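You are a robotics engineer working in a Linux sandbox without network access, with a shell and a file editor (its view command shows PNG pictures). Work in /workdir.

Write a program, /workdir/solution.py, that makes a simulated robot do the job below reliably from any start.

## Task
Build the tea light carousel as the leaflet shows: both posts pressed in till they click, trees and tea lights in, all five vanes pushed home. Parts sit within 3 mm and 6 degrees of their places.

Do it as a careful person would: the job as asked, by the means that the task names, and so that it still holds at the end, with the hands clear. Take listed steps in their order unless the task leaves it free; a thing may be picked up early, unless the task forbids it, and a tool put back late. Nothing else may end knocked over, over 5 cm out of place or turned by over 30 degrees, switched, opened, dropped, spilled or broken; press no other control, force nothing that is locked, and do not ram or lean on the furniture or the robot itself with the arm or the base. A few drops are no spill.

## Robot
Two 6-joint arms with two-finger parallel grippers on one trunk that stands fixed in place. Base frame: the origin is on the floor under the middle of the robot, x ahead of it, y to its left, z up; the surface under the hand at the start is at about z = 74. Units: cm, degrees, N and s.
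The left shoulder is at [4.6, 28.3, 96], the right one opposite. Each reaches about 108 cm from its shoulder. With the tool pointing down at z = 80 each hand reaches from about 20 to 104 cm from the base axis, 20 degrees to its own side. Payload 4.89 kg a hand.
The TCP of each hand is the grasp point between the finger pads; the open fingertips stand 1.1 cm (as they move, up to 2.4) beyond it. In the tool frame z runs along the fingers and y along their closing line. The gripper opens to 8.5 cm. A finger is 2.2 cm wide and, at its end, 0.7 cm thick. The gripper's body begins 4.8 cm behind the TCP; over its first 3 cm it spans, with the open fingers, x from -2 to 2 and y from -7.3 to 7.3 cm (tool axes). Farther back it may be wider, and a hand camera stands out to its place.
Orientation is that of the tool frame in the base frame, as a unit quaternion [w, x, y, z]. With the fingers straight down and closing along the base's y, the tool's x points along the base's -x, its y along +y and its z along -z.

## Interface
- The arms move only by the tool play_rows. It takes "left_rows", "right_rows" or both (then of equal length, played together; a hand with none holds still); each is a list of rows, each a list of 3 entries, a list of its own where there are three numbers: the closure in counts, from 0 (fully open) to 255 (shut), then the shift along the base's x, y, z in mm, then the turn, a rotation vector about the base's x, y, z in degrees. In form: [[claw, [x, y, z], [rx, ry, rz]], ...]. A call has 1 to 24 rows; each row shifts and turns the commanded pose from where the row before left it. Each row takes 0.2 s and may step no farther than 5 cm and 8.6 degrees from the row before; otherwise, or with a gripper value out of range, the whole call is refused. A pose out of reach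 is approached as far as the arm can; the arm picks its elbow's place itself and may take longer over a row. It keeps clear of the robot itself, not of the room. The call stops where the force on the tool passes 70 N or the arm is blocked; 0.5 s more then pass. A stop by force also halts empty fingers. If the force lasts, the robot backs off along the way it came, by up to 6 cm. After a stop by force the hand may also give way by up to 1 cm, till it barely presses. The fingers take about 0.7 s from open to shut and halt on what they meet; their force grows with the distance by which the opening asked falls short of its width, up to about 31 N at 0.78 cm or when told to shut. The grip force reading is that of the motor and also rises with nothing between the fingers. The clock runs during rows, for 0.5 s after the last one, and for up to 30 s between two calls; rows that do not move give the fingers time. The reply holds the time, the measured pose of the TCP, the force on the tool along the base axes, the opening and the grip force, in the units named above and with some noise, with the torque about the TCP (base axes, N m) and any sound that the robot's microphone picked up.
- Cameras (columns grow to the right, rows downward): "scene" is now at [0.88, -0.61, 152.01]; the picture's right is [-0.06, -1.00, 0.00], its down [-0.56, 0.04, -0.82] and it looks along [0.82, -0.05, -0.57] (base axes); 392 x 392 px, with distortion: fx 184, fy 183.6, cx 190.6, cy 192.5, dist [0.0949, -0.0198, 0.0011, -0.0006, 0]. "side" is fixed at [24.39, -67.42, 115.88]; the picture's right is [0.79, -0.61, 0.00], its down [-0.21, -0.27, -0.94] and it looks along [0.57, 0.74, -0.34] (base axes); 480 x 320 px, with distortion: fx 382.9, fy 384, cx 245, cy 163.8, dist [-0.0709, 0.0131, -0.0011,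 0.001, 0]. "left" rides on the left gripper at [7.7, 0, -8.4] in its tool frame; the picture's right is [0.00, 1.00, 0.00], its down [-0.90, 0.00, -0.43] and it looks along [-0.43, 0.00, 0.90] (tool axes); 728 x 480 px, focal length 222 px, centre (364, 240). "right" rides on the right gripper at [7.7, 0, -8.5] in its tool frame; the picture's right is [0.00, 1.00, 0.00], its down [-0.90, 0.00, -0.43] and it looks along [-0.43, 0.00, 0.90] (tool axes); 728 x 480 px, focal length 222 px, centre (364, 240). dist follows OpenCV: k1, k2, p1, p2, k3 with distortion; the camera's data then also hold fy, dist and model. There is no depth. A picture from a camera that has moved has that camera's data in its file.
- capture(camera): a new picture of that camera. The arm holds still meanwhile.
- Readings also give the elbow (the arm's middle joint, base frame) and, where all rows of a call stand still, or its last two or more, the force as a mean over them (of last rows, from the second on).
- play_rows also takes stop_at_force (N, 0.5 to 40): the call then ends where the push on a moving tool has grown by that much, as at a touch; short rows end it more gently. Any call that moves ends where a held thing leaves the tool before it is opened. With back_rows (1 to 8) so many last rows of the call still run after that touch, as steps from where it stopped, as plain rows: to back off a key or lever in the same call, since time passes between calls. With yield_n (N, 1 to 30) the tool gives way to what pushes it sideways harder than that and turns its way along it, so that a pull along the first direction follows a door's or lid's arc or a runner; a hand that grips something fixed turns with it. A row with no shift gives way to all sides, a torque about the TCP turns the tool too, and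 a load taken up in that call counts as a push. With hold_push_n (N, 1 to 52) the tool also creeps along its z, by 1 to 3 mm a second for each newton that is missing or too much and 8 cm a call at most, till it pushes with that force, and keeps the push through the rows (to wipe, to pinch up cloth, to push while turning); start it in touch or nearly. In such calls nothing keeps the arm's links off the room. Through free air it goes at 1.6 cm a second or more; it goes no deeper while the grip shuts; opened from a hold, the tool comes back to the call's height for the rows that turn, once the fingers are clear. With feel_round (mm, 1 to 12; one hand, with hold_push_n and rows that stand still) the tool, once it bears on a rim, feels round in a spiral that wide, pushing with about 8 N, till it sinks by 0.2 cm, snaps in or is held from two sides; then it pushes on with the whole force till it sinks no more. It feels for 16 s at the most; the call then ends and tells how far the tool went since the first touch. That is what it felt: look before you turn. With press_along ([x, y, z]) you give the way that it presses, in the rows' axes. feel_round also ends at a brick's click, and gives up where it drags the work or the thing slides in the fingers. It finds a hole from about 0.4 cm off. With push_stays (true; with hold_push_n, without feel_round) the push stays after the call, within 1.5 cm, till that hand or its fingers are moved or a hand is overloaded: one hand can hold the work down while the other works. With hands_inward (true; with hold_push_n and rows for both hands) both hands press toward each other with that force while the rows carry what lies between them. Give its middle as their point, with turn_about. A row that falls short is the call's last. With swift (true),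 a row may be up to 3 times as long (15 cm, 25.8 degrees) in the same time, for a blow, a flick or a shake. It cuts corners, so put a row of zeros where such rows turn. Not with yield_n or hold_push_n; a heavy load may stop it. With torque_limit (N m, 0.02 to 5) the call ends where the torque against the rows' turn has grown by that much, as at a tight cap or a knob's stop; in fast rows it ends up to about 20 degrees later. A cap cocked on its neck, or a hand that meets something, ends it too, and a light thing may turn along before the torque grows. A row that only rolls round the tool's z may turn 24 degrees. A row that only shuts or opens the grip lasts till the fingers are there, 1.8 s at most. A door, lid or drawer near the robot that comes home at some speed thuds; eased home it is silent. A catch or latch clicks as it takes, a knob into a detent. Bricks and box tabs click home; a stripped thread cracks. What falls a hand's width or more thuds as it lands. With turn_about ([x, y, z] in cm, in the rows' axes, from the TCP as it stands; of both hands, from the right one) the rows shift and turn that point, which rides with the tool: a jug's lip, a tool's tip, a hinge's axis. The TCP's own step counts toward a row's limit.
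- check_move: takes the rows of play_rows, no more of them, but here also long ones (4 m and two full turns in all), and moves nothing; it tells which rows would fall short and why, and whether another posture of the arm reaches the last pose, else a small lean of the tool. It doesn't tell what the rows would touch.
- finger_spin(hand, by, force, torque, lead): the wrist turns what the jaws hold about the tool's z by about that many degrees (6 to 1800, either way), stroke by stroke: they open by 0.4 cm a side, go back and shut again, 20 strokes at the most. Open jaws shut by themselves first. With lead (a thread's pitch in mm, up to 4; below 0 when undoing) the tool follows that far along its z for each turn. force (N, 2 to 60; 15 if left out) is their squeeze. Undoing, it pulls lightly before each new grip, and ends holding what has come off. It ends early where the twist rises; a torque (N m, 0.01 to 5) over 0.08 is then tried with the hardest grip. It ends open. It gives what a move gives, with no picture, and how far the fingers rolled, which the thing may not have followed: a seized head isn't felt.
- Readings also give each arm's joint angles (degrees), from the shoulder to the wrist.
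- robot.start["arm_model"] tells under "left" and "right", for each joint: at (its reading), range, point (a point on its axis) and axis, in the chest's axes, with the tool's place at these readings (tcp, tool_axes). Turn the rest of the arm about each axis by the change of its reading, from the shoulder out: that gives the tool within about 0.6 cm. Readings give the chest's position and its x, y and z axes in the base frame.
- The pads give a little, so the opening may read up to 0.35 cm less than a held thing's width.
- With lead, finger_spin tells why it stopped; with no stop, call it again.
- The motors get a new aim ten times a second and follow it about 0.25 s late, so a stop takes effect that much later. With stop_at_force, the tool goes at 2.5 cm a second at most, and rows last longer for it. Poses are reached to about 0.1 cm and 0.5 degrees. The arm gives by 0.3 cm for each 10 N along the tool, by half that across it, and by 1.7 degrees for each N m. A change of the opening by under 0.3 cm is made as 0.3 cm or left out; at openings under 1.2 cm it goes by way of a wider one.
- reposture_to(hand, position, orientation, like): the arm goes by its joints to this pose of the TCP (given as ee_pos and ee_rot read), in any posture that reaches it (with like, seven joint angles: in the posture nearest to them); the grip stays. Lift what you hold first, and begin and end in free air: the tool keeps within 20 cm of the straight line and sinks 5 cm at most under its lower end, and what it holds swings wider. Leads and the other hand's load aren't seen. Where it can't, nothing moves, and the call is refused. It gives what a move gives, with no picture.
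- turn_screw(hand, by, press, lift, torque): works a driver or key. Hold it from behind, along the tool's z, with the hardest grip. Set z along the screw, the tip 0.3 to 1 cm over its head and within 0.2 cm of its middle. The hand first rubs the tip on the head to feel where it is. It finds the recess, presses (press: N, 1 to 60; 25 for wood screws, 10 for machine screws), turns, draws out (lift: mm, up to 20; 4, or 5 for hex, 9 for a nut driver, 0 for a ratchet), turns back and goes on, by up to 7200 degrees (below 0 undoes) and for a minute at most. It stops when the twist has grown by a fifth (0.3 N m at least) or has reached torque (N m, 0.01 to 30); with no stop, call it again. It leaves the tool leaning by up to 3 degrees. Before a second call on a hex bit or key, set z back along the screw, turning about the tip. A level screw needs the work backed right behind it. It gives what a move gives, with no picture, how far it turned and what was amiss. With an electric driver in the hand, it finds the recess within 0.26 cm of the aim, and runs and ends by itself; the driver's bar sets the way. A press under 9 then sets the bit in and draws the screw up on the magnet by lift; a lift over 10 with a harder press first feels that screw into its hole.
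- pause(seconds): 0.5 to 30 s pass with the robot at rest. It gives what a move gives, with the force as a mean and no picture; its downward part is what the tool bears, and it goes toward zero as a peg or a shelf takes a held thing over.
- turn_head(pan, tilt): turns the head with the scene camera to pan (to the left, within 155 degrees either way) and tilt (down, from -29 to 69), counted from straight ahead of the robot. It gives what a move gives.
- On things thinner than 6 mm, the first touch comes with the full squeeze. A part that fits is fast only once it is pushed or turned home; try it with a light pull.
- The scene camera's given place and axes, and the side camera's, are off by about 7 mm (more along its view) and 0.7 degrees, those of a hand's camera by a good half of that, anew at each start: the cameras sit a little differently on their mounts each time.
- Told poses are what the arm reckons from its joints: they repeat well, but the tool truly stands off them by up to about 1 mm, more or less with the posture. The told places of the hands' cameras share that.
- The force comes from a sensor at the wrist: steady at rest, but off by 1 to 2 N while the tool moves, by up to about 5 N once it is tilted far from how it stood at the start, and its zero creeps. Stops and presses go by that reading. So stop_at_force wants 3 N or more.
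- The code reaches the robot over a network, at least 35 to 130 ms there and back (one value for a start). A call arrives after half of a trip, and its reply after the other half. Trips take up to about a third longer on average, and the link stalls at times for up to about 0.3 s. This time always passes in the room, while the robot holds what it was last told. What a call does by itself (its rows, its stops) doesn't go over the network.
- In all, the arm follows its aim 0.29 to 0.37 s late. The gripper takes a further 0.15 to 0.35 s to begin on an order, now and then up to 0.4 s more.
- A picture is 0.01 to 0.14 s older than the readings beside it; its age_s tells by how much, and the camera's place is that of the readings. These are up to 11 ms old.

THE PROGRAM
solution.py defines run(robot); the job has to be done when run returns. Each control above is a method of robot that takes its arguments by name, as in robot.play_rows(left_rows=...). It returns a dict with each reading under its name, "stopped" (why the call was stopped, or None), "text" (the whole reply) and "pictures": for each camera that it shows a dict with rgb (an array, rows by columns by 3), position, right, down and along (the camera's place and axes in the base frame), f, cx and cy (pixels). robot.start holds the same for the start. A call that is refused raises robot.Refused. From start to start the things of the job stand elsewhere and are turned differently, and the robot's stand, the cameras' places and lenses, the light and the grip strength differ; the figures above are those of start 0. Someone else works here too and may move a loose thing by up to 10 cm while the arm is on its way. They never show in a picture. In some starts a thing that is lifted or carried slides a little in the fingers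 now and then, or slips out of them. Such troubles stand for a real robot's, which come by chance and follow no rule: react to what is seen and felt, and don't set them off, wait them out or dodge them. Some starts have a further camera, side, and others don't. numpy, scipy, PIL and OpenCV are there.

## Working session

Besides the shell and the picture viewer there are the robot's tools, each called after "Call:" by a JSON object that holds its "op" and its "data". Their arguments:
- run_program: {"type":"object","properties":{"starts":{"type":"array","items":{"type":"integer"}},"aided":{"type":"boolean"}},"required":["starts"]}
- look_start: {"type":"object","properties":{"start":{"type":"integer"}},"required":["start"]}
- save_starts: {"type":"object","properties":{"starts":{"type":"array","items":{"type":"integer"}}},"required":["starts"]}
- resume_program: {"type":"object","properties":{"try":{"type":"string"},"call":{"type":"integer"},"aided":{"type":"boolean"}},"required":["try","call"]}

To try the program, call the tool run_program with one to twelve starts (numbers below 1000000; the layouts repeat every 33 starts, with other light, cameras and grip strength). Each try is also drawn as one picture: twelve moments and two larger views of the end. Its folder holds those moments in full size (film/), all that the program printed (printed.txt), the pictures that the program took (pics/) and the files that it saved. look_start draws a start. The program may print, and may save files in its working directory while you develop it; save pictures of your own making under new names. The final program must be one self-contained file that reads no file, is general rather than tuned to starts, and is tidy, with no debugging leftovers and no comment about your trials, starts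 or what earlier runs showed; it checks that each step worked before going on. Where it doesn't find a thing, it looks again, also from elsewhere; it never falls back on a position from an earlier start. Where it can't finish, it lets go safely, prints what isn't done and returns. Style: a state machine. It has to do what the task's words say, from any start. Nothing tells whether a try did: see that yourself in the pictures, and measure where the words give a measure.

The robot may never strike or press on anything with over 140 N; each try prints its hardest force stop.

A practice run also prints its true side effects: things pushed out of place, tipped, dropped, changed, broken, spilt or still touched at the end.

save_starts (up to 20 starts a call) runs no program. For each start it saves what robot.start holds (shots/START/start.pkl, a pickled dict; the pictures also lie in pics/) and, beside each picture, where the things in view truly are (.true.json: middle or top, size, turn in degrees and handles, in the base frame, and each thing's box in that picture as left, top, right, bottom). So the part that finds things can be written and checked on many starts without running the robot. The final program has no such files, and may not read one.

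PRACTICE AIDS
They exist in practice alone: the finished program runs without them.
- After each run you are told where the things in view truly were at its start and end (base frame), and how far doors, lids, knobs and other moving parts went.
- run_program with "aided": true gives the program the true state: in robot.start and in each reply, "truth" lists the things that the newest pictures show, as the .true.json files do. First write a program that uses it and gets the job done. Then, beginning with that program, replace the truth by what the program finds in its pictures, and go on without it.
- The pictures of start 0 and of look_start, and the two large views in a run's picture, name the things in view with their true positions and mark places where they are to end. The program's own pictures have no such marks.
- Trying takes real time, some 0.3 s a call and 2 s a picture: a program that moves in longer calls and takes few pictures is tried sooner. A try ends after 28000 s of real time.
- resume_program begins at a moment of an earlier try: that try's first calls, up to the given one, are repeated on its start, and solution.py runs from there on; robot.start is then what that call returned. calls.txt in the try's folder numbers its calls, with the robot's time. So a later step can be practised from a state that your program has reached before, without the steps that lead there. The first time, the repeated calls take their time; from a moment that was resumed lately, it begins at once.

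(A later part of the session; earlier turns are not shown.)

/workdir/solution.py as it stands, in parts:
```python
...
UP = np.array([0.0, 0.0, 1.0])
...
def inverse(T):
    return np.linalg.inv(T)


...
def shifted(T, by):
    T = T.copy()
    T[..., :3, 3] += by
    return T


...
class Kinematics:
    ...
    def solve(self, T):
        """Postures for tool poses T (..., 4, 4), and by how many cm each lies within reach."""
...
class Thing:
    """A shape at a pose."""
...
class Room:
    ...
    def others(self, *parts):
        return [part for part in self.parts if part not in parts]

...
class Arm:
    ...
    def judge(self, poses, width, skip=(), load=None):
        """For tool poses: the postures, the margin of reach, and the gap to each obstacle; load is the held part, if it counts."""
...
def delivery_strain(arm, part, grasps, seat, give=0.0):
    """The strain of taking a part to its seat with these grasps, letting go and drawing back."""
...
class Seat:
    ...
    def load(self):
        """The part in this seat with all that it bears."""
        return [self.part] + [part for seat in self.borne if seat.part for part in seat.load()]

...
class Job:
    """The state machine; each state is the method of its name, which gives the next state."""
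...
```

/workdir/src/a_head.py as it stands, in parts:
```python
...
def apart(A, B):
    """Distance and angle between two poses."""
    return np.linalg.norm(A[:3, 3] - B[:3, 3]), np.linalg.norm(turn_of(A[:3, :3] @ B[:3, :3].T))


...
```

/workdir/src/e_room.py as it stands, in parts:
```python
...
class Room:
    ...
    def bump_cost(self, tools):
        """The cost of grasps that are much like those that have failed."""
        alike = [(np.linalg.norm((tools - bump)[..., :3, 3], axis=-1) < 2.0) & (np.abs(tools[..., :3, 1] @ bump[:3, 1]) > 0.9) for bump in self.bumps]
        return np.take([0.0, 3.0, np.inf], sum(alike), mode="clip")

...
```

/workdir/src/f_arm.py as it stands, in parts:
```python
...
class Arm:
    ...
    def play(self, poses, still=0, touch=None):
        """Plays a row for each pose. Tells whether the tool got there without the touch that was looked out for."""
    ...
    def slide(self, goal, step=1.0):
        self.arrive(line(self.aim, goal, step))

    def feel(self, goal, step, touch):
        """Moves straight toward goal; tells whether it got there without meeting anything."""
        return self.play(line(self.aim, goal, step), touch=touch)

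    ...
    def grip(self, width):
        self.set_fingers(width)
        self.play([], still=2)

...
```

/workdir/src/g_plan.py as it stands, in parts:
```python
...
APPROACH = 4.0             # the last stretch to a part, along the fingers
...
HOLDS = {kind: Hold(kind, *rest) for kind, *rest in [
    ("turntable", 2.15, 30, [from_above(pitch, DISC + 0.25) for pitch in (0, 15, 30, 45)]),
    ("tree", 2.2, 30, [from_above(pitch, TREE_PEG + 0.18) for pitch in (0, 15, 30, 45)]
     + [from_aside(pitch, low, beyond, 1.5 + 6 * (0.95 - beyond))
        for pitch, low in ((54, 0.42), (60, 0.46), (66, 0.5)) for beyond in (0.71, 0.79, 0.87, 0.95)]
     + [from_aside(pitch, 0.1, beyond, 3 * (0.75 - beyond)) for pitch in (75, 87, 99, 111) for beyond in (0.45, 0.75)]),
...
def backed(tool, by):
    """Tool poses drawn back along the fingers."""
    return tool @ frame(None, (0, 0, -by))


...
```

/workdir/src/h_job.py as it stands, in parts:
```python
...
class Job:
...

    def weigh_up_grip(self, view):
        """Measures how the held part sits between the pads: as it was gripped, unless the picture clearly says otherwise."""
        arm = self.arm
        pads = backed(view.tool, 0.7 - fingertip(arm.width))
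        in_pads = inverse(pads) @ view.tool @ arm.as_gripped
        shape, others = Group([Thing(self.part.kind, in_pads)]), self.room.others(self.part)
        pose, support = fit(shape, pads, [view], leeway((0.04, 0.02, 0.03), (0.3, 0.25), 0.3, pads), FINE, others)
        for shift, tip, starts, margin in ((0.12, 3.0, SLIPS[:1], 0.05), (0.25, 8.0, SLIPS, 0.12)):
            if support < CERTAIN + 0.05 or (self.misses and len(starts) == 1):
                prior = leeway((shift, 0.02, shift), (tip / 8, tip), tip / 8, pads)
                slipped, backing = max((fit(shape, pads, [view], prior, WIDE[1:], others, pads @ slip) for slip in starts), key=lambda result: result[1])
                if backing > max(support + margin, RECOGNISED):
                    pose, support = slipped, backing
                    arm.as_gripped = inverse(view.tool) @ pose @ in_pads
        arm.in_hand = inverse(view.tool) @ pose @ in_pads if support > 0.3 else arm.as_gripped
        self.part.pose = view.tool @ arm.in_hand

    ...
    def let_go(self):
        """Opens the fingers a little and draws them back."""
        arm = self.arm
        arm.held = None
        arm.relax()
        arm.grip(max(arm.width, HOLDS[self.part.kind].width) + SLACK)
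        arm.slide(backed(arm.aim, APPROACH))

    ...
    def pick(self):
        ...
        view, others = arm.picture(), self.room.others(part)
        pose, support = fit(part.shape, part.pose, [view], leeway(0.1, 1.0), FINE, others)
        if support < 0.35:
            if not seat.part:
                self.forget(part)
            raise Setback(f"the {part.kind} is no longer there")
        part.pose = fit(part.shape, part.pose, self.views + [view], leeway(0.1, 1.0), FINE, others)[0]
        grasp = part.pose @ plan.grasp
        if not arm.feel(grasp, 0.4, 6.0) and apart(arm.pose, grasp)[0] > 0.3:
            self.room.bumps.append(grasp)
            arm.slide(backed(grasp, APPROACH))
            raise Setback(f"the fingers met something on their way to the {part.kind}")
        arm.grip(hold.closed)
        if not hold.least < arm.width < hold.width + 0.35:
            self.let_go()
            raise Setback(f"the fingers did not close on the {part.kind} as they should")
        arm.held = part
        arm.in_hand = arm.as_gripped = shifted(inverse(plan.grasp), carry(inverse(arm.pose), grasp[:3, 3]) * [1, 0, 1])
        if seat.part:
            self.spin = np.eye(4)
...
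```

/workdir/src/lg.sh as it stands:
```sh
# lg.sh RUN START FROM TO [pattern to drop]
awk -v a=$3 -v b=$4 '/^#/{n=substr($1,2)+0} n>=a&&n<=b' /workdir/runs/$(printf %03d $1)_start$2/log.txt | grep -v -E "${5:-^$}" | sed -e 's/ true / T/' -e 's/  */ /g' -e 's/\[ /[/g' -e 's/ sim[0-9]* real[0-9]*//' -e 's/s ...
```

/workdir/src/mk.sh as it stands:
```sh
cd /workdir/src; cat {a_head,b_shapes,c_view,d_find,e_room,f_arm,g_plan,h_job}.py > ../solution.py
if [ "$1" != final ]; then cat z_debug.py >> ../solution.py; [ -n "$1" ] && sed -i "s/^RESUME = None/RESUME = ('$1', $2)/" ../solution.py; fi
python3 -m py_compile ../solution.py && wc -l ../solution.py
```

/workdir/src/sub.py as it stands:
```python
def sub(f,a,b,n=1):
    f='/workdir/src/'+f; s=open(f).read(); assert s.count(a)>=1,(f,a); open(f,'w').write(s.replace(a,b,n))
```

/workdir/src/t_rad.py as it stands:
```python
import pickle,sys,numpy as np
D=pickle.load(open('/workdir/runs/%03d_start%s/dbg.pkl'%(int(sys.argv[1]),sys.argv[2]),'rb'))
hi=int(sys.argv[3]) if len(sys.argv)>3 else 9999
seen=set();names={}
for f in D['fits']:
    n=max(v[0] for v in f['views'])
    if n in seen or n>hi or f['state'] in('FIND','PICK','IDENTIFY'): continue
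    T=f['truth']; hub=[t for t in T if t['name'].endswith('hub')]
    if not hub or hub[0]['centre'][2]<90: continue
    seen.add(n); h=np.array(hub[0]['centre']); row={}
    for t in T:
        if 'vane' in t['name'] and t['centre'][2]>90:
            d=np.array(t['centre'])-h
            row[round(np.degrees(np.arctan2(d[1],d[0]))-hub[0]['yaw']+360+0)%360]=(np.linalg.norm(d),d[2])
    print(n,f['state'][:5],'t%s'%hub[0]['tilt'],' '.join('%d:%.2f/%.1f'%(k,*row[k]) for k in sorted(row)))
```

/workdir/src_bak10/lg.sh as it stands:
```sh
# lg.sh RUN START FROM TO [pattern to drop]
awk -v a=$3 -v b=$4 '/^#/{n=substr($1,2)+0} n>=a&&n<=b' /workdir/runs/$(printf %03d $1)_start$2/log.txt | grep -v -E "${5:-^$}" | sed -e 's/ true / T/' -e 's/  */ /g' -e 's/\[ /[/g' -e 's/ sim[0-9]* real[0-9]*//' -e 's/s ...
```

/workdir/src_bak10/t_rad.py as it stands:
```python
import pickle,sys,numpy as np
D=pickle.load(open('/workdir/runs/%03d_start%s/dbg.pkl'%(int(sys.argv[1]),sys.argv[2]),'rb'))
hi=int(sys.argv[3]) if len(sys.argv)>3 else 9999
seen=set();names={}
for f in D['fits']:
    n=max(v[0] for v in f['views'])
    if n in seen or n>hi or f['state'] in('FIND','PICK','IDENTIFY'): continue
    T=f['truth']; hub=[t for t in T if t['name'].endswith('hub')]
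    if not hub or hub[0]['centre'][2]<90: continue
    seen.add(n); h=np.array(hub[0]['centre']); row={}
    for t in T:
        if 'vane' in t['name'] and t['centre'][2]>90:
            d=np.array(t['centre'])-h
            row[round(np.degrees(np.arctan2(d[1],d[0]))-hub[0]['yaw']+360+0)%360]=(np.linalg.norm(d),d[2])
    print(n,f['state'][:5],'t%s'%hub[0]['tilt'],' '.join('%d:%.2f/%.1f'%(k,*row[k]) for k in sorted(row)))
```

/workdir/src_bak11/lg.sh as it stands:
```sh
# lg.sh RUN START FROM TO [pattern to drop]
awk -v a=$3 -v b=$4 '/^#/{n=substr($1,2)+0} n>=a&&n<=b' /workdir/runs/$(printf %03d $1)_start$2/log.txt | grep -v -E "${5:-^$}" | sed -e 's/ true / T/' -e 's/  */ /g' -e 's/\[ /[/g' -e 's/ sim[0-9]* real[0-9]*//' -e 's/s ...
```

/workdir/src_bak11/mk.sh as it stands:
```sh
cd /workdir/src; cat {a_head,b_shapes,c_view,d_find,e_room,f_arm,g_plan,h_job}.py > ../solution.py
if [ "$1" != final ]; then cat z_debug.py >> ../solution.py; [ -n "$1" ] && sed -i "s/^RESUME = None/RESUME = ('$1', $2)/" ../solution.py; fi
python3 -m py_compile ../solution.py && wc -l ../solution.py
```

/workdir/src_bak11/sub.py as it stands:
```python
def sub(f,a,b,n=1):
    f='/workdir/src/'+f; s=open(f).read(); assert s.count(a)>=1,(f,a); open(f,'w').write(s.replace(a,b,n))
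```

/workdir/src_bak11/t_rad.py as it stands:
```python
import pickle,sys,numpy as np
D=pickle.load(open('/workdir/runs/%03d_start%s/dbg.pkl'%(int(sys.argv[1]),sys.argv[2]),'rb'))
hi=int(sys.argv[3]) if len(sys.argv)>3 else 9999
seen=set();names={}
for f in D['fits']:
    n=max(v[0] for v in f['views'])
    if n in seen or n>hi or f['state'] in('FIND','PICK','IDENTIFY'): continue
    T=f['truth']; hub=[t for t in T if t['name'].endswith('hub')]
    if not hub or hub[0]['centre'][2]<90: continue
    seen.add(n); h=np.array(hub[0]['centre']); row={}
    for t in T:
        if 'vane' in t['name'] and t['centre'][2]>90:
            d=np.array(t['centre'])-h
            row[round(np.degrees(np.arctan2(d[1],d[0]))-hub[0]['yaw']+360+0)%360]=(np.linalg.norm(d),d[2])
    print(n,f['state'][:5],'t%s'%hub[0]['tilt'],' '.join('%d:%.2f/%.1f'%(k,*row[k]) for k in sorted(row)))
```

```bash
cd /workdir/src; bash lg.sh 56 31 100 165 'T#|f[0-9]+ (settle|fit|best) (vane|light|hub|bridge|post|spindle|base|turntable)' 200 | tail -22; grep -n "RACK_RISE\|TREE_\|MAT_RISE\|PAD_HALF =\|POST_LENGTH =" a_head.py b_shapes.py | head -20; cat t_rack.py; cat /workdir/runs/052_start31/printed.txt | head
```

```text
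#103 ALIGN  target [83.41 -0.39 82.41] way [-0. 0. 1.]
#105 INSERT  #106 l 5 [83.44, -0.21, 82.64] [0.43, 1.24, 0.11] w 2.04 
 #107 l 16 [83.41, -0.26, 81.58] [0.3, 1.3, 0.9] w 2.04 STOP11
#107 RELEASE #110 CHECK #114 CHOOSE  plan left tree [94.02 33.23 78.35] -> [83.58 2.78 77.92] cost 2.7 pitch 45
#114 AIM #118 FIND  f48 settle tree v[120, 122] s0.74 [94.39 33.89 77.36] t0.6 y-144 d[0.37 0.66 -0.98] r12.4 T[94.3 34. 77.5] t0 y166.0
#122 PICK  f49 fit tree v[124] s0.79 [94.35 33.74 77.33] t0.3 y-144 d[-0.04 -0.15 -0.04] r0.4 T[94.3 34. 77.5] t0 y166.0
 f50 fit tree v[120, 122, 124] s0.73 [94.35 33.9 77.41] t0.3 y-144 d[-0.04 0.01 0.05] r0.4 T[94.3 34. 77.5] t0 y166.0
 #125 l 10 [94.29, 34.7, 78.75] [0.8, 0.9, 1.9] w 3.31 STOP10
 !!! SETBACK in PICK 1
#126 RECOVER #126 SURVEY #151 IDENTIFY  f60 settle tree v[132, 134, 130, 128] s0.71 [77.62 28.1 77.45] t1.8 y56 d[-0.02 -0.03 -0.05] r0.3 T[77.6 28.3 77.5] t0 y-40.0
 f61 settle tree v[130, 132, 134, 138] s0.69 [94.47 33.85 77.3 ] t1.5 y-144 d[0.11 -0.05 -0.11] r1.8 T[94.3 34. 77.5] t0 y166.0
#151 CHOOSE  plan left tree [94.47 33.85 77.3 ] -> [83.52 2.77 77.9 ] cost 3.8 pitch 15
#152 AIM #157 FIND  f76 settle tree v[159, 161] s0.74 [94.36 33.91 77.41] t0.5 y-144 d[-0.1 0.06 0.11] r2.0 T[94.3 34. 77.5] t0 y166.0
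#161 PICK  f77 fit tree v[163] s0.80 [94.37 33.78 77.35] t0.4 y-144 d[0. -0.13 -0.07] r0.3 T[94.3 34. 77.5] t0 y166.0
 f78 fit tree v[159, 161, 163] s0.75 [94.36 33.91 77.42] t0.3 y-144 d[-0.01 -0. 0. ] r0.2 T[94.3 34. 77.5] t0 y166.0
 #164 l 11 [94.25, 34.72, 78.77] [1.5, -0.4, 1.7] w 3.31 STOP11
 !!! SETBACK in PICK 2
#165 RECOVER #165 SURVEY 
b_shapes.py:144:MAT_RISE = 0.87            # the board's mat above the table
b_shapes.py:145:RACK_RISE = 1.35           # the brown racks above the mat
b_shapes.py:147:POST_SPAN, CUP_SPAN, TREE_SPAN = 7.2, 6.9, 2.9
b_shapes.py:150:TREE_PEG, POST_PEG, POST_SHOULDER, POST_LENGTH = 0.7, 1.2, 12.2, 13.4
b_shapes.py:176:    shape.hole((TREE_SPAN, 0, DISC), 0.385).hole((-TREE_SPAN, 0, DISC), 0.385)
b_shapes.py:181:    shape = Shape(0.1, True).lathe([(0.35, 0), (0.35, TREE_PEG), (1.08, TREE_PEG), (1.08, 1.63), (0.82, 1.92), (0.95, 2.07),
b_shapes.py:183:    return shape.block(0, TREE_PEG, 0.35).block(TREE_PEG, 2.4, 1.08).block(2.4, 4.0, 0.85).block(4.0, 5.2, 0.5)
b_shapes.py:247:SHAPES = {"board": Shape(1.0).block(-MAT_RISE, 0, half=MAT_HALF + BOARD_RIM),
b_shapes.py:255:PAD_HALF = 1.1
import sys,pickle,numpy as np
exec(open('/workdir/solution.py').read().split('# ---- development wrapper')[0])
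from PIL import Image
ims=[]
for f in sys.argv[1:]:
    D=pickle.load(open('/workdir/runs/%s/dbg.pkl'%f,'rb')); d=D['snaps'][min(D['snaps'])]; table,edge,b,corner=d['room']; C=D['clutter'].astype(float)
    k=int(round((table+MAT_RISE+0.8-corner[2])/Votes.STEP)); m=C[:,:,k]<0
    lab,n=ndimage.label(m); print(f, 'board',b[:3,3].round(2), 'step',Votes.STEP)
    for i in range(1,n+1):
        p=np.argwhere(lab==i)*Votes.STEP+corner[:2]-b[:2,3]
        if abs(p[:,0].mean())<17 and abs(p[:,1].mean())<37: print('   x %.1f..%.1f y %.1f..%.1f area %.0f'%(p[:,0].min(),p[:,0].max(),p[:,1].min(),p[:,1].max(),len(p)*Votes.STEP**2))
    ims.append(m)
Image.fromarray((np.vstack(ims)*255).astype(np.uint8)).resize((ims[0].shape[1]*3,ims[0].shape[0]*3*len(ims)),0).save('/workdir/v/o.png')
miss turntable; miss turntable; miss turntable; miss turntable; FIND: the tree is not where it was
PICK: the fingers met something on their way to the tree
PICK: the fingers met something on their way to the tree
PICK: the fingers met something on their way to the tree
PICK: the fingers met something on their way to the tree
PICK: the fingers met something on their way to the tree
too long
calls 344 sim 825 real 1903
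```

```bash
cd /workdir/src; python3 t_rack.py 056_start31 052_start31 056_start35 056_start36 056_start57; sed -n 178,184p b_shapes.py; sed -n 252,304p b_shapes.py; cat t_plan.py
```

```text
056_start31 board [80.4  -0.4  74.79] step 0.4
   x -8.4..-3.6 y 16.8..21.6 area 25
   x -0.8..2.8 y 23.6..34.8 area 40
   x 8.4..12.0 y 17.2..34.8 area 58
052_start31 board [80.4  -0.2  74.81] step 0.4
   x -8.4..-3.6 y 16.4..21.2 area 26
   x -0.8..2.8 y 23.6..34.8 area 40
   x 8.0..11.6 y 16.8..34.8 area 58
056_start35 board [80.4   0.   74.82] step 0.4
   x -8.4..-3.6 y 16.4..21.2 area 25
   x -0.8..2.4 y 23.6..34.4 area 39
   x 8.0..12.0 y 16.8..34.8 area 64
056_start36 board [85.4  -5.   74.89] step 0.4
   x -8.4..-3.6 y 16.4..21.2 area 26
   x -0.8..2.4 y 23.6..34.4 area 39
   x 8.0..12.0 y 16.8..34.4 area 60
056_start57 board [85.4  -5.2  74.87] step 0.4
   x -0.8..2.4 y 23.6..34.4 area 38
   x 8.0..11.6 y 17.2..34.8 area 60


def tree_shape():
    shape = Shape(0.1, True).lathe([(0.35, 0), (0.35, TREE_PEG), (1.08, TREE_PEG), (1.08, 1.63), (0.82, 1.92), (0.95, 2.07),
                                    (0.78, 3.0), (0.62, 3.25), (0.67, 3.4), (0.56, 3.95), (0.03, 5.19)])
    return shape.block(0, TREE_PEG, 0.35).block(TREE_PEG, 2.4, 1.08).block(2.4, 4.0, 0.85).block(4.0, 5.2, 0.5)


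# --------------------------------------------------------------------------- the gripper

PAD_HALF = 1.1


def fingertip(width):
    """How far the fingertips stand beyond the TCP."""
    return np.sqrt(5.75 ** 2 - (width / 2 - 0.57) ** 2) - 3.32


def gripper_bars(width):
    """One half of the gripper as bars: two (y, z) ends, half the width along x and half the thickness."""
    y, tip = width / 2, fingertip(width)
    knuckle = (5.4 + 0.1 * width, -6.1 - 0.3 * width)
    return [((y + 0.37, tip), (y + 0.37, tip - 3.8), PAD_HALF, 0.37),
            ((y + 0.55, tip - 1.0), (y + 1.15, tip - 4.6), 1.0, 0.45),
            ((y + 0.3, tip - 4.5), (y + 3.1, tip - 5.2), 1.0, 0.65),
            ((y + 0.9, tip - 3.9), (1.32, -7.75), 1.9, 0.65),
            ((y + 2.4, tip - 4.5), knuckle, 1.4, 0.75),
            ((1.3, -5.1), (1.3, -9.0), 1.8, 1.3)]


def gripper_balls(width):
    """Balls (x, y, z, radius) in the tool frame that stand for the hand with its camera; the pads' corners come first."""
    balls = [(x, side * (width / 2 + y), fingertip(width), 0) for x in (-PAD_HALF, PAD_HALF) for y in (0, 0.72) for side in (-1, 1)]
    for a, b, half, thick in gripper_bars(width):
        a, b = np.array(a), np.array(b)
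        a = a + unit(b - a) * min(thick, 0.6)
        for s in np.linspace(0, 1, 1 + int(np.linalg.norm(b - a) / (1.9 * thick))):
            y, z = a + s * (b - a)
            for x in np.linspace(-1, 1, 2 + (half > 2.2 * thick)) * (half - 0.8 * thick):
                balls += [(x, y, z, thick), (x, -y, z, thick)]
    balls += [(0, 0, z, 4.0) for z in (-11.0, -13.5, -16.0, -18.5)] + [(0, 0, -21.0, 4.3), (0, 0, -24.5, 5.2)]
    balls += [(0, y, -8.6, 2.0) for y in (-3.8, 3.8)] + [(5.4, 0, -11.0, 1.4), (-4.0, 0, -11.5, 1.2)]
    balls += [(8.25 + 0.9 * x, y, -9.55 + 0.43 * x, 1.55) for x in (-1.0, 1.0) for y in (-1.0, 1.0)]
    return np.array(balls)


def behind_gripper(eye, points, width, margin=0.12):
    """Which points the gripper hides from eye, all in the tool frame."""
    hidden = np.zeros(len(points), bool)
    for a, b, half, thick in gripper_bars(width):
        for side in (-1, 1):
            a3, b3 = np.array([0, side * a[0], a[1]]), np.array([0, side * b[0], b[1]])
            along = unit(b3 - a3)
            axes = np.array([[1, 0, 0], np.cross(along, [1, 0, 0]), along])
            size = np.array([half, thick, np.linalg.norm(b3 - a3) / 2]) + margin
            start, way = axes @ (eye - (a3 + b3) / 2), (points - eye) @ axes.T + 1e-9
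            enter, leave = (-np.sign(way) * size - start) / way, (np.sign(way) * size - start) / way
            hidden |= enter.max(1) < np.minimum(leave.min(1), 1)
    return hidden

exec(open('/workdir/src/dev.py').read())
import json
class Fake: pass
def world(s):
    T={}
    for f in glob.glob('/workdir/shots/%d/pics/*.true.json'%s):
        j=json.load(open(f)); j=j if isinstance(j,list) else j.get('things',j)
        for t in j: T[(t['name'],tuple(t['centre']))]=t
    T=list(T.values()); ps=[t['centre'] for t in T if 'post' in t['name']]
    c=np.array([ps[0][0]-10,max(p[1] for p in ps)-33,74.87])
    room=Room(); e,bp,room.clutter,cc,parts=pickle.load(open('/workdir/v/room22.pkl','rb'))
    d=c-bp[:3,3]; room.board=Thing('board',frame(None,c)); room.clutter_corner=cc+d; room.table_edge=e+d[0]
    room.parts=[Thing('base',frame(None,c+[3.5,0,2]))]
    for t in T:
        k=[k for k in HOLDS if k in t['name']]
        if not k: continue
        k=k[0]; p=np.array(t['centre']); r=p-c; tilt=t['tilt']; R=turn([0,0,t['yaw']]) if k in('bridge','vane') else np.eye(3)
        if k=='vane': R=np.eye(3)
        if tilt>2:
            az=-90 if r[1]<-35 else 180 if r[0]<-15 else 90
            R=turn([0,0,az])@turn([0,tilt,0])@turn([0,0,-az])@R
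        th=Thing(k,frame(R)); th.pose[:3,3]=p-R@th.centre
        if k=='tree' and tilt>60:
            th.pose[2,3]+=(74.0 if r[1]>37 else 74.87)+1.08-carry(th.pose,[0,0,0.9])[2]
        if k=='light': th.pose[:3,3]=p-R@[0,0,0.8]
        if k=='vane': th.pose[2,3]=75.72
        room.parts.append(th)
    rb=Fake(); rb.start=pickle.load(open('/workdir/shots/%d/start.pkl'%s,'rb'))
    return room,[Arm(rb,h,room) for h in HANDS]
def desc(p):
    g=p.grasp; return '%s%.0f(p%.0f)'%(p.arm.hand[0],p.cost,angle_between(g[:3,2],-UP)) if p.cost<99 else 'NONE'
from scipy.optimize import linear_sum_assignment
def detour(arms,room,part,seats):
    was=part.pose
    for place in resting_places(room,part):
        first=cheapest(Plan(a,part,place) for a in arms)
        if first:
            part.pose=place.goal; second=cheapest(Plan(a,part,x) for a in arms for x in seats); part.pose=was
            if second: return first,second
    return None,None
if __name__=='__main__':
  for s in map(int,sys.argv[1:]):
    t=time.time(); room,arms=world(s); seats=leaflet(); out='%d:'%s
    if s in BOARD:
        room.table_edge,bp,room.clutter,room.clutter_corner,parts=pickle.load(open('/workdir/v/room%d.pkl'%s,'rb')); room.parts=[Thing(*p) for p in parts]
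        for p in room.parts:
            if p.kind=='tree' and p.tilt>45: out+=' [az %.0f t %.0f h %.2f]'%(heading(p.pose[:3,2]),p.tilt,carry(p.pose,[0,0,2.3])[2])
        room.parts[0].pose=frame(None,[*room.parts[0].pose[:2,3],76.87])
    seats[0].part=room.parts[0]
    for kind in HOLDS:
        while True:
            op=[x for x in seats if x.kind==kind and not x.part]
            lo=[p for p in room.parts if p.kind==kind and all(p is not x.part for x in seats)]
            if not op or not lo: break
            if kind=='vane':
                h=op[0].bearer; h.move(h.part.pose@yawed(-58-op[0].bearing)); op=op[:1]
            PL=[[cheapest(Plan(a,p,x) for a in arms) for x in op] for p in lo]; C=np.array([[p.cost if p else 1e3 for p in r] for r in PL])
            i,j=max(zip(*linear_sum_assignment(C)),key=lambda ij:C[ij]); P=PL[i][j]; out+=' '+kind[:3]
            if not P:
                F,P=detour(arms,room,lo[i],op); out+=' via %s %s'%((desc(F),F.seat.goal[:2,3].round()) if F else ('NONE',''))
            if P: out+=' '+desc(P)
            st=P.seat if P else op[j]; st.part=lo[i]; lo[i].pose=st.goal
    print(out,'%.0fs'%(time.time()-t),flush=True)
```

```bash
cd /workdir/src; cat > /tmp/ed.py <<'EOF'
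from sub import sub
sub('h_job.py', '''        if not arm.feel(grasp, 0.4, 6.0) and apart(arm.pose, grasp)[0] > 0.3:
            self.room.bumps.append(grasp)
            arm.slide(backed(grasp, APPROACH))
            raise''', '''        if not self.reach_round(grasp):
            self.room.bumps.append(grasp)
            self.let_go()
            raise''')
sub('h_job.py', '''    def weigh_up_grip(self, view):''', '''    def reach_round(self, grasp):
        """Takes the open fingers to a grasp; tells whether they got near enough to it."""
        arm = self.arm
        if arm.feel(grasp, 0.4, 6.0):
            return True
        if 0.3 < apart(arm.pose, grasp)[0] < 0.9:    # a finger has landed on something beside the part
            arm.play([backed(arm.pose, 0.2)])
            arm.grip(HOLDS[self.part.kind].width + 0.2)
            arm.feel(grasp, 0.15, 6.0)
        return apart(arm.pose, grasp)[0] < (0.6 if self.room.bump_cost(grasp) else 0.3)

    def weigh_up_grip(self, view):''')
EOF
PYTHONPATH=. python3 /tmp/ed.py; bash mk.sh; python3 t_tab.py 58 30; ls /workdir/runs | sed 's/.*start//' | sort -n | uniq -c | awk '{printf "%s(%s) ", $2, $1}'; echo; ls /workdir/runs | awk -F_start '$1>=44{printf "%s:%d ", $1, $2%33}'
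```

```text
2535 ../solution.py
START 30
  #615 v0.77 t29.6/29 dy0 h0.69 t5.0/5 dy0 | n6 press1 max1.4 | 1st d1.52 z-0.11 s-0.02 | end d1.52 z-0.11 s-0.02 F(1.4 -0.7 0.3) TURN
0(11) 1(5) 2(1) 3(2) 4(1) 5(3) 6(1) 7(2) 8(2) 9(2) 10(1) 11(2) 12(1) 13(1) 14(1) 15(1) 16(1) 17(1) 18(1) 19(5) 20(1) 21(1) 22(4) 23(3) 24(1) 25(1) 26(1) 27(2) 28(2) 29(1) 30(6) 31(2) 33(23) 35(1) 36(1) 37(1) 39(1) 52(1) 57(1) 66(1) 99(8) 
044:0 044:1 044:22 044:23 044:5 044:9 045:1 045:10 045:11 045:22 045:7 045:8 046:11 047:12 047:13 047:14 047:15 047:7 047:8 048:16 048:17 048:18 048:19 048:20 048:21 049:19 050:19 051:19 051:25 051:26 051:27 051:28 051:29 052:19 052:27 052:28 052:30 052:31 052:19 053:30 054:30 055:30 056:31 056:2 056:3 056:4 056:6 056:24 057:30 058:30 
```

Call:
{"op": "run_program", "data": {"starts": [31,36,100,121,122,110], "aided": true}}

```text
start 31: the program ran to its end; ended at 356 s after 156 calls; force stops 0; side effects: carousel tree is still touched; picture: runs/059_start31/film.png
truly, at the start (base frame, cm): carousel turntable middle [82.4, 16.1, 76.5], turned -166.0 degrees; wooden tree middle [94.3, 34.0, 77.5], turned 166.0 degrees; beeswax tea light middle [64.6, -31.0, 75.7], turned -115.0 degrees; wooden tree middle [77.6, 28.3, 77.5], turned -40.0 degrees; beeswax tea light middle [89.7, -36.6, 75.7], turned 98.0 degrees; carousel bridge middle [64.7, -4.0, 75.4], turned 86.0 degrees; carousel spindle middle [90.4, 26.0, 82.4], turned -90.0 degrees; carousel hub middle [78.4, -16.5, 75.9], turned -90.0 degrees; carousel vane middle [89.7, -17.5, 75.7], turned 0.0 degrees; carousel vane middle [89.7, -24.5, 75.7], turned 0.0 degrees; carousel vane middle [89.7, -31.5, 75.7], turned 0.0 degrees; carousel vane middle [78.7, -24.5,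 75.7], turned 0.0 degrees; carousel vane middle [78.7, -31.5, 75.7], turned 0.0 degrees; carousel post middle [90.4, 33.0, 81.7], turned -90.0 degrees; carousel post middle [90.4, 19.0, 81.7], turned -90.0 degrees; carousel project board middle [80.4, 0.0, 75.1], turned -90.0 degrees
truly, at the end (base frame, cm): carousel turntable middle [83.9, 0.0, 78.6], turned -82.0 degrees; wooden tree middle [94.3, 34.0, 80.0], turned 166.0 degrees; beeswax tea light middle [64.6, -31.0, 75.7], turned -115.0 degrees; wooden tree middle [77.6, 28.3, 77.5], turned -40.0 degrees; beeswax tea light middle [89.7, -36.6, 75.7], turned 98.0 degrees; carousel bridge middle [64.7, -4.0, 75.4], turned 86.0 degrees; carousel spindle middle [90.4, 26.0, 82.4], turned -90.0 degrees; carousel hub middle [78.4, -16.5, 75.9], turned -90.0 degrees; carousel vane middle [89.7, -17.5, 75.7], turned 0.0 degrees; carousel vane middle [89.7, -24.5, 75.7], turned 0.0 degrees; carousel vane middle [89.7, -31.5, 75.7], turned 0.0 degrees; carousel vane middle [78.7, -24.5, 75.7], turned 0.0 degrees; carousel vane middle [78.7, -31.5, 75.7], turned 0.0 degrees; carousel post middle [90.4, 33.0, 81.7], turned -90.0 degrees; carousel post middle [90.4, 19.0, 81.7], turned -90.0 degrees; carousel base middle [83.9, 0.0, 76.4], turned -90.0 degrees
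IDENTIFY: not found: tree
miss turntable; miss turntable; miss turntable; miss turntable; TRANSPORT: there is no clear way for the tree
TRANSPORT: there is no clear way for the tree
TRANSPORT: there is no clear way for the tree
TRANSPORT: there is no clear way for the tree
TRANSPORT: there is no clear way for the tree
TRANSPORT: there is no clear way for the tree
TRANSPORT: there is no clear way for the tree
TRANSPORT: there is no clear way for the tree
TRANSPORT: there is no clear way for the tree
too long
calls 156 sim 356 real 919

start 36: the program ran to its end; ended at 1472 s after 716 calls; force stops 0; side effects: none; picture: runs/059_start36/film.png
truly, at the start (base frame, cm): carousel turntable middle [87.4, 11.9, 76.5], turned 141.0 degrees; wooden tree middle [89.7, 36.3, 74.9], turned -172.0 degrees; beeswax tea light middle [69.7, -37.5, 75.7], turned 143.0 degrees; wooden tree middle [79.2, 22.5, 77.5], turned 79.0 degrees; beeswax tea light middle [86.0, -42.4, 75.6], turned -12.0 degrees; carousel bridge middle [69.7, -0.2, 75.4], turned -92.0 degrees; carousel spindle middle [95.4, 21.0, 82.4], turned -90.0 degrees; carousel hub middle [82.7, -18.5, 75.9], turned 176.0 degrees; carousel vane middle [94.7, -22.5, 75.7], turned 0.0 degrees; carousel vane middle [94.7, -29.5, 75.7], turned 0.0 degrees; carousel vane middle [94.7, -36.5, 75.7], turned 0.0 degrees; carousel vane middle [83.7, -29.5, 75.7], turned 0.0 degrees; carousel vane middle [83.7, -36.5, 75.7], turned 0.0 degrees; carousel post middle [95.4, 28.0, 81.7], turned -90.0 degrees; carousel post middle [95.4, 14.0, 81.7], turned -90.0 degrees
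truly, at the end (base frame, cm): carousel turntable middle [88.9, -5.0, 78.6], turned 88.0 degrees; wooden tree middle [89.0, -2.1, 80.5], turned -25.0 degrees; beeswax tea light middle [95.7, -5.1, 77.7], turned 167.0 degrees; wooden tree middle [88.8, -7.9, 80.5], turned 96.0 degrees; beeswax tea light middle [82.0, -5.0, 77.7], turned 26.0 degrees; carousel bridge middle [88.8, -5.1, 88.4], turned -90.0 degrees; carousel spindle middle [88.9, -5.1, 86.2], turned -127.0 degrees; carousel hub middle [88.7, -5.3, 93.4], turned -19.0 degrees; carousel vane middle [93.8, -7.2, 93.2], turned -22.0 degrees; carousel vane middle [83.5, -6.7, 93.0], turned -166.0 degrees; carousel vane middle [88.5, -10.6, 93.0], turned -94.0 degrees; carousel vane middle [92.1, -1.1, 93.3], turned 50.0 degrees; carousel vane middle [85.5, -0.9, 93.4], turned 129.0 degrees; carousel post middle [88.9, -12.2, 82.4], turned -113.0 degrees; carousel post middle [88.9, 2.2, 82.4], turned -102.0 degrees
PICK: the fingers did not close on the spindle as they should
miss vane; the carousel is built
calls 716 sim 1472 real 3577

start 100: the program ran to its end; ended at 1716 s after 804 calls; force stops 0; side effects: none; picture: runs/059_start100/film.png
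truly, at the start (base frame, cm): carousel turntable middle [72.8, 26.1, 76.5], turned -74.0 degrees; wooden tree middle [85.5, 43.5, 74.9], turned -39.0 degrees; beeswax tea light middle [71.4, -18.5, 75.7], turned -16.0 degrees; wooden tree middle [81.5, 17.4, 77.5], turned 31.0 degrees; beeswax tea light middle [74.2, -37.7, 75.5], turned -87.0 degrees; carousel bridge middle [62.6, 6.8, 75.2], turned -84.0 degrees; carousel spindle middle [90.4, 26.0, 82.4], turned -90.0 degrees; carousel hub middle [80.7, -15.9, 75.9], turned -1.0 degrees; carousel vane middle [89.7, -17.5, 75.7], turned 0.0 degrees; carousel vane middle [89.7, -24.5, 75.7], turned 0.0 degrees; carousel vane middle [89.7, -31.5, 75.7], turned 0.0 degrees; carousel vane middle [78.7, -24.5, 75.7], turned 0.0 degrees; carousel vane middle [78.7, -31.5, 75.7], turned 0.0 degrees; carousel post middle [90.4, 33.0, 81.7], turned -90.0 degrees; carousel post middle [90.4, 19.0, 81.7], turned -90.0 degrees; carousel project board middle [80.4, 0.0, 75.1], turned -90.0 degrees
truly, at the end (base frame, cm): carousel turntable middle [83.9, 0.0, 78.6], turned -82.0 degrees; wooden tree middle [84.3, -2.8, 80.5], turned 99.0 degrees; beeswax tea light middle [90.8, -0.1, 77.7], turned -4.0 degrees; wooden tree middle [83.5, 2.8, 80.5], turned 22.0 degrees; beeswax tea light middle [77.0, 0.0, 77.7], turned -51.0 degrees; carousel bridge middle [84.0, 0.1, 88.4], turned -90.0 degrees; carousel spindle middle [84.0, 0.1, 86.2], turned -116.0 degrees; carousel hub middle [84.2, 0.2, 93.4], turned 134.0 degrees; carousel vane middle [84.8, -5.1, 93.3], turned -83.0 degrees; carousel vane middle [89.5, -0.8, 93.1], turned -12.0 degrees; carousel vane middle [79.3, -2.0, 93.3], turned -155.0 degrees; carousel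 vane middle [86.7, 5.0, 93.1], turned 61.0 degrees; carousel vane middle [80.5, 4.2, 93.2], turned 133.0 degrees; carousel post middle [83.9, -7.2, 82.4], turned -114.0 degrees; carousel post middle [83.9, 7.2, 82.4], turned -102.0 degrees
miss turntable; miss turntable; miss turntable; miss turntable; miss turntable; miss spindle; miss vane; the carousel is built
calls 804 sim 1716 real 4143

start 121: the program ran to its end; ended at 1370 s after 694 calls; force stops 0; side effects: none; picture: runs/059_start121/film.png
truly, at the start (base frame, cm): carousel turntable middle [74.4, 19.0, 76.8], turned -90.0 degrees; wooden tree middle [78.3, 34.4, 77.5], turned 141.0 degrees; beeswax tea light middle [67.0, -10.8, 75.7], turned -158.0 degrees; wooden tree middle [75.5, 26.6, 77.5], turned -134.0 degrees; beeswax tea light middle [67.1, -22.4, 75.7], turned -40.0 degrees; carousel bridge middle [63.2, 15.1, 75.4], turned -80.0 degrees; carousel spindle middle [90.4, 26.0, 82.4], turned -90.0 degrees; carousel hub middle [100.4, -34.4, 75.0], turned -15.0 degrees; carousel vane middle [89.7, -17.5, 75.7], turned 0.0 degrees; carousel vane middle [89.7, -24.5, 75.7], turned 0.0 degrees; carousel vane middle [89.7, -31.5, 75.7], turned 0.0 degrees; carousel vane middle [78.7, -24.5, 75.7], turned 0.0 degrees; carousel vane middle [78.7, -31.5, 75.7], turned 0.0 degrees; carousel post middle [90.4, 33.0, 81.7], turned -90.0 degrees; carousel post middle [90.4, 19.0, 81.7], turned -90.0 degrees; carousel project board middle [80.4, 0.0, 75.1], turned -90.0 degrees
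truly, at the end (base frame, cm): carousel turntable middle [83.9, 0.0, 78.6], turned -89.0 degrees; wooden tree middle [84.0, -2.9, 80.5], turned 111.0 degrees; beeswax tea light middle [90.8, -0.1, 77.7], turned -158.0 degrees; wooden tree middle [83.9, 2.9, 80.5], turned -150.0 degrees; beeswax tea light middle [77.1, 0.0, 77.7], turned -27.0 degrees; carousel bridge middle [84.0, -0.1, 88.4], turned -90.0 degrees; carousel spindle middle [84.0, -0.1, 86.2], turned -126.0 degrees; carousel hub middle [84.1, -0.3, 93.4], turned 131.0 degrees; carousel vane middle [89.3, -1.6, 93.1], turned -15.0 degrees; carousel vane middle [84.5, -5.7, 93.1], turned -87.0 degrees; carousel vane middle [79.0, -2.3, 93.2], turned -159.0 degrees; carousel vane middle [87.0, 4.3, 93.2], turned 57.0 degrees; carousel vane middle [80.7, 3.8, 93.3], turned 129.0 degrees; carousel post middle [83.9, -7.2, 82.4], turned -114.0 degrees; carousel post middle [83.9, 7.2, 82.4], turned -102.0 degrees
miss light; the carousel is built
calls 694 sim 1370 real 3279

start 122: the program ran to its end; ended at 1419 s after 677 calls; force stops 0; side effects: none; picture: runs/059_start122/film.png
truly, at the start (base frame, cm): carousel turntable middle [79.4, 29.0, 76.8], turned -90.0 degrees; wooden tree middle [86.3, 52.0, 74.9], turned 162.0 degrees; beeswax tea light middle [69.4, -3.1, 75.7], turned 45.0 degrees; wooden tree middle [87.0, 28.1, 77.5], turned 103.0 degrees; beeswax tea light middle [91.7, -27.5, 75.5], turned -1.0 degrees; carousel bridge middle [72.9, 10.0, 75.4], turned -90.0 degrees; carousel spindle middle [95.4, 36.0, 82.4], turned -90.0 degrees; carousel hub middle [79.3, -6.1, 75.9], turned -84.0 degrees; carousel vane middle [94.7, -7.5, 75.7], turned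 0.0 degrees; carousel vane middle [94.7, -14.5, 75.7], turned 0.0 degrees; carousel vane middle [94.7, -21.5, 75.7], turned 0.0 degrees; carousel vane middle [83.7, -14.5, 75.7], turned 0.0 degrees; carousel vane middle [83.7, -21.5, 75.7], turned 0.0 degrees; carousel post middle [95.4, 43.0, 81.7], turned -90.0 degrees; carousel post middle [95.4, 29.0, 81.7], turned -90.0 degrees
truly, at the end (base frame, cm): carousel turntable middle [88.8, 10.0, 78.6], turned -84.0 degrees; wooden tree middle [88.6, 12.9, 80.5], turned 86.0 degrees; beeswax tea light middle [95.8, 9.9, 77.7], turned 54.0 degrees; wooden tree middle [89.1, 7.1, 80.5], turned 91.0 degrees; beeswax tea light middle [81.9, 10.0, 77.7], turned 51.0 degrees; carousel bridge middle [88.9, 10.0, 88.4], turned -90.0 degrees; carousel spindle middle [89.0, 10.0, 86.2], turned -117.0 degrees; carousel hub middle [89.1, 10.1, 93.4], turned 55.0 degrees; carousel vane middle [94.3, 8.5, 93.1], turned -19.0 degrees; carousel vane middle [89.2, 4.6, 93.2], turned -91.0 degrees; carousel vane middle [84.0, 8.4, 93.3], turned -162.0 degrees; carousel vane middle [92.3, 14.5, 93.1], turned 54.0 degrees; carousel vane middle [85.9, 14.5, 93.2], turned 125.0 degrees; carousel post middle [88.9, 2.8, 82.4], turned -114.0 degrees; carousel post middle [88.9, 17.2, 82.4], turned -102.0 degrees
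miss turntable; miss turntable; the carousel is built
calls 677 sim 1419 real 3460

start 110: the program ran to its end; ended at 1446 s after 717 calls; force stops 0; side effects: none; picture: runs/059_start110/film.png
truly, at the start (base frame, cm): carousel turntable middle [83.4, 23.7, 76.5], turned 170.0 degrees; wooden tree middle [84.5, 41.5, 77.5], turned -44.0 degrees; beeswax tea light middle [71.2, -12.6, 75.7], turned -57.0 degrees; wooden tree middle [75.8, 30.3, 77.5], turned -48.0 degrees; beeswax tea light middle [83.5, -34.0, 74.8], turned -136.0 degrees; carousel bridge middle [64.3, 10.3, 75.4], turned -79.0 degrees; carousel spindle middle [90.4, 31.0, 82.4], turned -90.0 degrees; carousel hub middle [78.4, -11.5, 75.9], turned -90.0 degrees; carousel vane middle [89.7, -12.5, 75.7], turned 0.0 degrees; carousel vane middle [89.7, -19.5, 75.7], turned 0.0 degrees; carousel vane middle [89.7, -26.5, 75.7], turned 0.0 degrees; carousel vane middle [78.7, -19.5, 75.7], turned 0.0 degrees; carousel vane middle [78.7, -26.5, 75.7], turned 0.0 degrees; carousel post middle [90.4, 38.0, 81.7], turned -90.0 degrees; carousel post middle [90.4, 24.0, 81.7], turned -90.0 degrees
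truly, at the end (base frame, cm): carousel turntable middle [83.9, 5.0, 78.6], turned 88.0 degrees; wooden tree middle [84.0, 7.9, 80.5], turned -51.0 degrees; beeswax tea light middle [90.8, 5.1, 77.7], turned -45.0 degrees; wooden tree middle [83.8, 2.1, 80.5], turned -67.0 degrees; beeswax tea light middle [77.0, 5.1, 77.7], turned -63.0 degrees; carousel bridge middle [83.9, 5.0, 88.4], turned -90.0 degrees; carousel spindle middle [83.9, 5.0, 86.2], turned -123.0 degrees; carousel hub middle [83.9, 4.9, 93.4], turned 53.0 degrees; carousel vane middle [89.0, 3.2, 93.3], turned -18.0 degrees; carousel vane middle [83.7, -0.4, 93.2], turned -93.0 degrees; carousel vane middle [78.7, 3.5, 93.2], turned -165.0 degrees; carousel vane middle [87.3, 9.2, 93.2], turned 51.0 degrees; carousel vane middle [80.9, 9.5, 93.2], turned 123.0 degrees; carousel post middle [83.9, -2.2, 82.4], turned -114.0 degrees; carousel post middle [83.9, 12.3, 82.4], turned -102.0 degrees
miss light; miss light; miss light; miss spindle; miss spindle; miss spindle; miss spindle; miss spindle; miss vane; miss vane; miss vane; the carousel is built
calls 717 sim 1446 real 3729
```

```bash
cd /workdir/src; for s in 36 100 121 122 110; do python3 t_rad.py 59 $s | tail -1 | cut -c1-200; done; bash lg.sh 59 31 120 160 'T#|f[0-9]+ (settle|fit|best) (vane|light|hub|bridge|post|spindle|base|turntable)' 200 | head -24
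```

```text
714 GAUGE t1 70:5.40/-0.1 145:5.44/0.0 214:5.40/-0.4 287:5.32/-0.4 359:5.45/-0.2
803 GAUGE t2 70:5.37/-0.1 142:5.33/-0.1 215:5.40/-0.3 288:5.42/-0.3 359:5.45/-0.2
693 GAUGE t1 70:5.48/-0.2 143:5.42/-0.3 215:5.37/-0.3 287:5.44/-0.2 359:5.33/-0.1
676 GAUGE t1 71:5.44/-0.2 143:5.38/-0.1 216:5.50/-0.2 288:5.45/-0.3 359:5.45/-0.3
716 INSPE t0 70:5.50/-0.2 142:5.39/-0.2 215:5.31/-0.2 289:5.38/-0.1 359:5.49/-0.2
#120 ALIGN  target [83.31 -0.46 82.4 ] way [-0. 0. 1.]
#122 INSERT  #123 l 5 [83.52, -0.3, 82.66] [1.12, 1.49, -0.14] w 2.04 
 #124 l 16 [83.56, -0.32, 82.5] [1.0, 1.2, 1.0] w 2.04 STOP4
 #125 l 15 [83.56, -0.32, 82.5] [1.0, 1.3, 1.1] w 2.04 STOP3
 #126 l 5 [83.55, -0.29, 83.44] [1.1, 1.54, -0.95] w 2.04 
 !!! MISS turntable
#126 ALIGN  target [83.32 -0.44 82.41] way [-0. -0. 1.]
#128 INSERT  #129 l 5 [83.32, -0.27, 82.67] [0.49, 0.9, -0.8] w 2.04 
 #130 l 16 [83.35, -0.33, 81.61] [0.2, 0.6, 0.7] w 2.04 STOP11
#130 RELEASE #133 CHECK #137 CHOOSE  plan left tree [94.44 33.91 77.39] -> [83.61 2.81 77.91] cost 2.2 pitch 30
#137 AIM #141 FIND  f68 settle tree v[143, 145] s0.73 [94.38 33.89 77.39] t0.8 y-36 d[-0.06 -0.02 0. ] r1.6 T[94.3 34. 77.5] t0 y166.0
#145 PICK  f69 fit tree v[149] s0.75 [94.31 33.88 77.47] t0.7 y-36 d[-0.07 -0.01 0.08] r0.9 T[94.3 34. 77.5] t0 y166.0
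 f70 fit tree v[143, 145, 149] s0.72 [94.34 33.91 77.47] t0.4 y-36 d[-0.04 0.02 0.07] r0.6 T[94.3 34. 77.5] t0 y166.0
 #150 l 10 [94.44, 34.66, 78.77] [-0.3, -0.2, 1.4] w 3.29 STOP10
 f71 fit tree v[156] s0.78 [94.35 33.89 79.97] t0.4 y-36 d[-0.03 -0.05 0.02] r0.2 T[94.3 34. 80. ] t0 y166.0
#156 TRANSPORT  !!! SETBACK in TRANSPORT 1
#156 RECOVER #156 TRANSPORT  !!! SETBACK in TRANSPORT 2
#156 RECOVER #156 TRANSPORT  !!! SETBACK in TRANSPORT 3
#156 RECOVER #156 TRANSPORT  !!! SETBACK in TRANSPORT 4
#156 RECOVER #156 TRANSPORT  !!! SETBACK in TRANSPORT 5
#156 RECOVER #156 TRANSPORT  !!! SETBACK in TRANSPORT 6
#156 RECOVER #156 TRANSPORT  !!! SETBACK in TRANSPORT 7
#156 RECOVER #156 TRANSPORT  !!! SETBACK in TRANSPORT 8
#156 RECOVER #156 TRANSPORT  !!! SETBACK in TRANSPORT 9
```

```bash
cd /workdir/src; cat > t_r31.py <<'EOF'
import sys,pickle,numpy as np
exec(open('/workdir/solution.py').read().split('# ---- development wrapper')[0])
np.set_printoptions(suppress=True,precision=2,linewidth=200)
D=pickle.load(open('/workdir/runs/059_start31/dbg.pkl','rb')); d=D['snaps'][137]
class R: start=D['start']; Refused=KeyError
j=Job(R); r=j.room
r.table, r.table_edge, b, r.clutter_corner = d['room']; r.board = Thing('board', b); r.clutter = D['clutter'].astype(np.float32); r.parts = [Thing(k, T) for k, T in d['parts']]
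for s, (i, h) in zip(j.seats, d['seats']): s.part = None if i is None else r.parts[i]; s.home = h
f=D['fits'][71]; tool=f['views'][0][2]; arm=j.arms[0]; arm.aim=tool
part=min(r.parts,key=lambda p:np.linalg.norm(p.middle-[94.3,34,77.5])); part.pose=f['pose']@f['members'][0][1]
arm.held=part; arm.in_hand=inverse(tool)@part.pose; j.part=part; j.seat=j.seats[3]
print(tool); print(arm.kinematics.solve(tool))
names=['table','clutter','side','board']+[p.kind for p in r.others(part)]
def show(T,tag):
    q,re,g=arm.judge(np.array([T]),2.2,load=part); print(tag,'reach %.1f'%re[0],' '.join('%s %.2f'%(n,x) for n,x in zip(names,g[:,0]) if x<3))
show(tool,'now')
for up in (1,2,4,8,14,21): show(shifted(tool,up*UP),'up%d'%up)
for b in (2,4,6,9,12): show(backed(tool,b),'back%d'%b)
for y in (2,4,8,12): show(shifted(tool,(0,y,0)),'y%d'%y)
for s in j.seats[2:4]:
  spins=HOLDS['tree'].spins; grasps=spins@inverse(arm.in_hand); print(delivery_strain(arm,part,grasps,s,give=0.25))
for p in r.parts: print(p.kind,p.middle)
EOF
python3 t_r31.py
```

```text
[[ 0.09  0.99 -0.05 94.43]
 [ 0.86 -0.11 -0.49 34.45]
 [-0.49 -0.   -0.87 80.88]
 [ 0.    0.    0.    1.  ]]
(array([ 11.35,  18.71,  -8.81,  -9.8 , -28.04, 109.98]), np.float64(2.240559191998287))
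now reach 2.2 clutter 2.68 board 2.55 post 0.72
up1 reach 2.1 post 0.72
up2 reach 2.0 post 0.72
up4 reach 1.8 post 0.75
up8 reach 1.1 post 1.24
up14 reach -0.3 
up21 reach -2.4 
back2 reach 1.9 post 1.39
back4 reach 1.5 post 1.95
back6 reach 1.0 side 2.52 post 2.70
back9 reach 0.2 side 1.24
back12 reach -0.7 side 0.11
y2 reach 2.1 board 2.55 post 1.79
y4 reach 1.9 side 1.62 board 2.76
y8 reach 1.4 side -1.83
y12 reach 0.7 side -5.28
[ inf  inf 3.41  inf  inf  inf  inf  inf  inf  inf  inf  inf  inf  inf  inf  inf  inf 2.35 1.06 0.76 0.69 0.67 0.67 0.68 1.81  inf  inf  inf  inf  inf]
[ inf 1.92 0.89 1.51  inf  inf  inf  inf  inf  inf  inf  inf  inf  inf  inf  inf  inf 2.25 1.15 0.68 0.67 0.67 1.02 1.73  inf  inf  inf  inf  inf  inf]
base [83.97 -0.09 76.3 ]
turntable [83.96 -0.06 78.53]
bridge [64.75 -4.07 75.32]
hub [ 78.35 -16.6   75.81]
vane [ 78.67 -24.59  75.79]
vane [ 78.65 -31.61  75.75]
vane [ 89.58 -31.62  75.85]
vane [ 89.61 -24.62  75.81]
vane [ 89.64 -17.62  75.79]
tree [77.66 28.12 77.4 ]
light [ 64.58 -31.09  75.87]
light [ 89.63 -36.68  75.95]
post [90.45 18.87 81.69]
post [90.45 32.86 81.74]
spindle [90.46 25.85 82.31]
tree [94.35 33.89 79.97]
```

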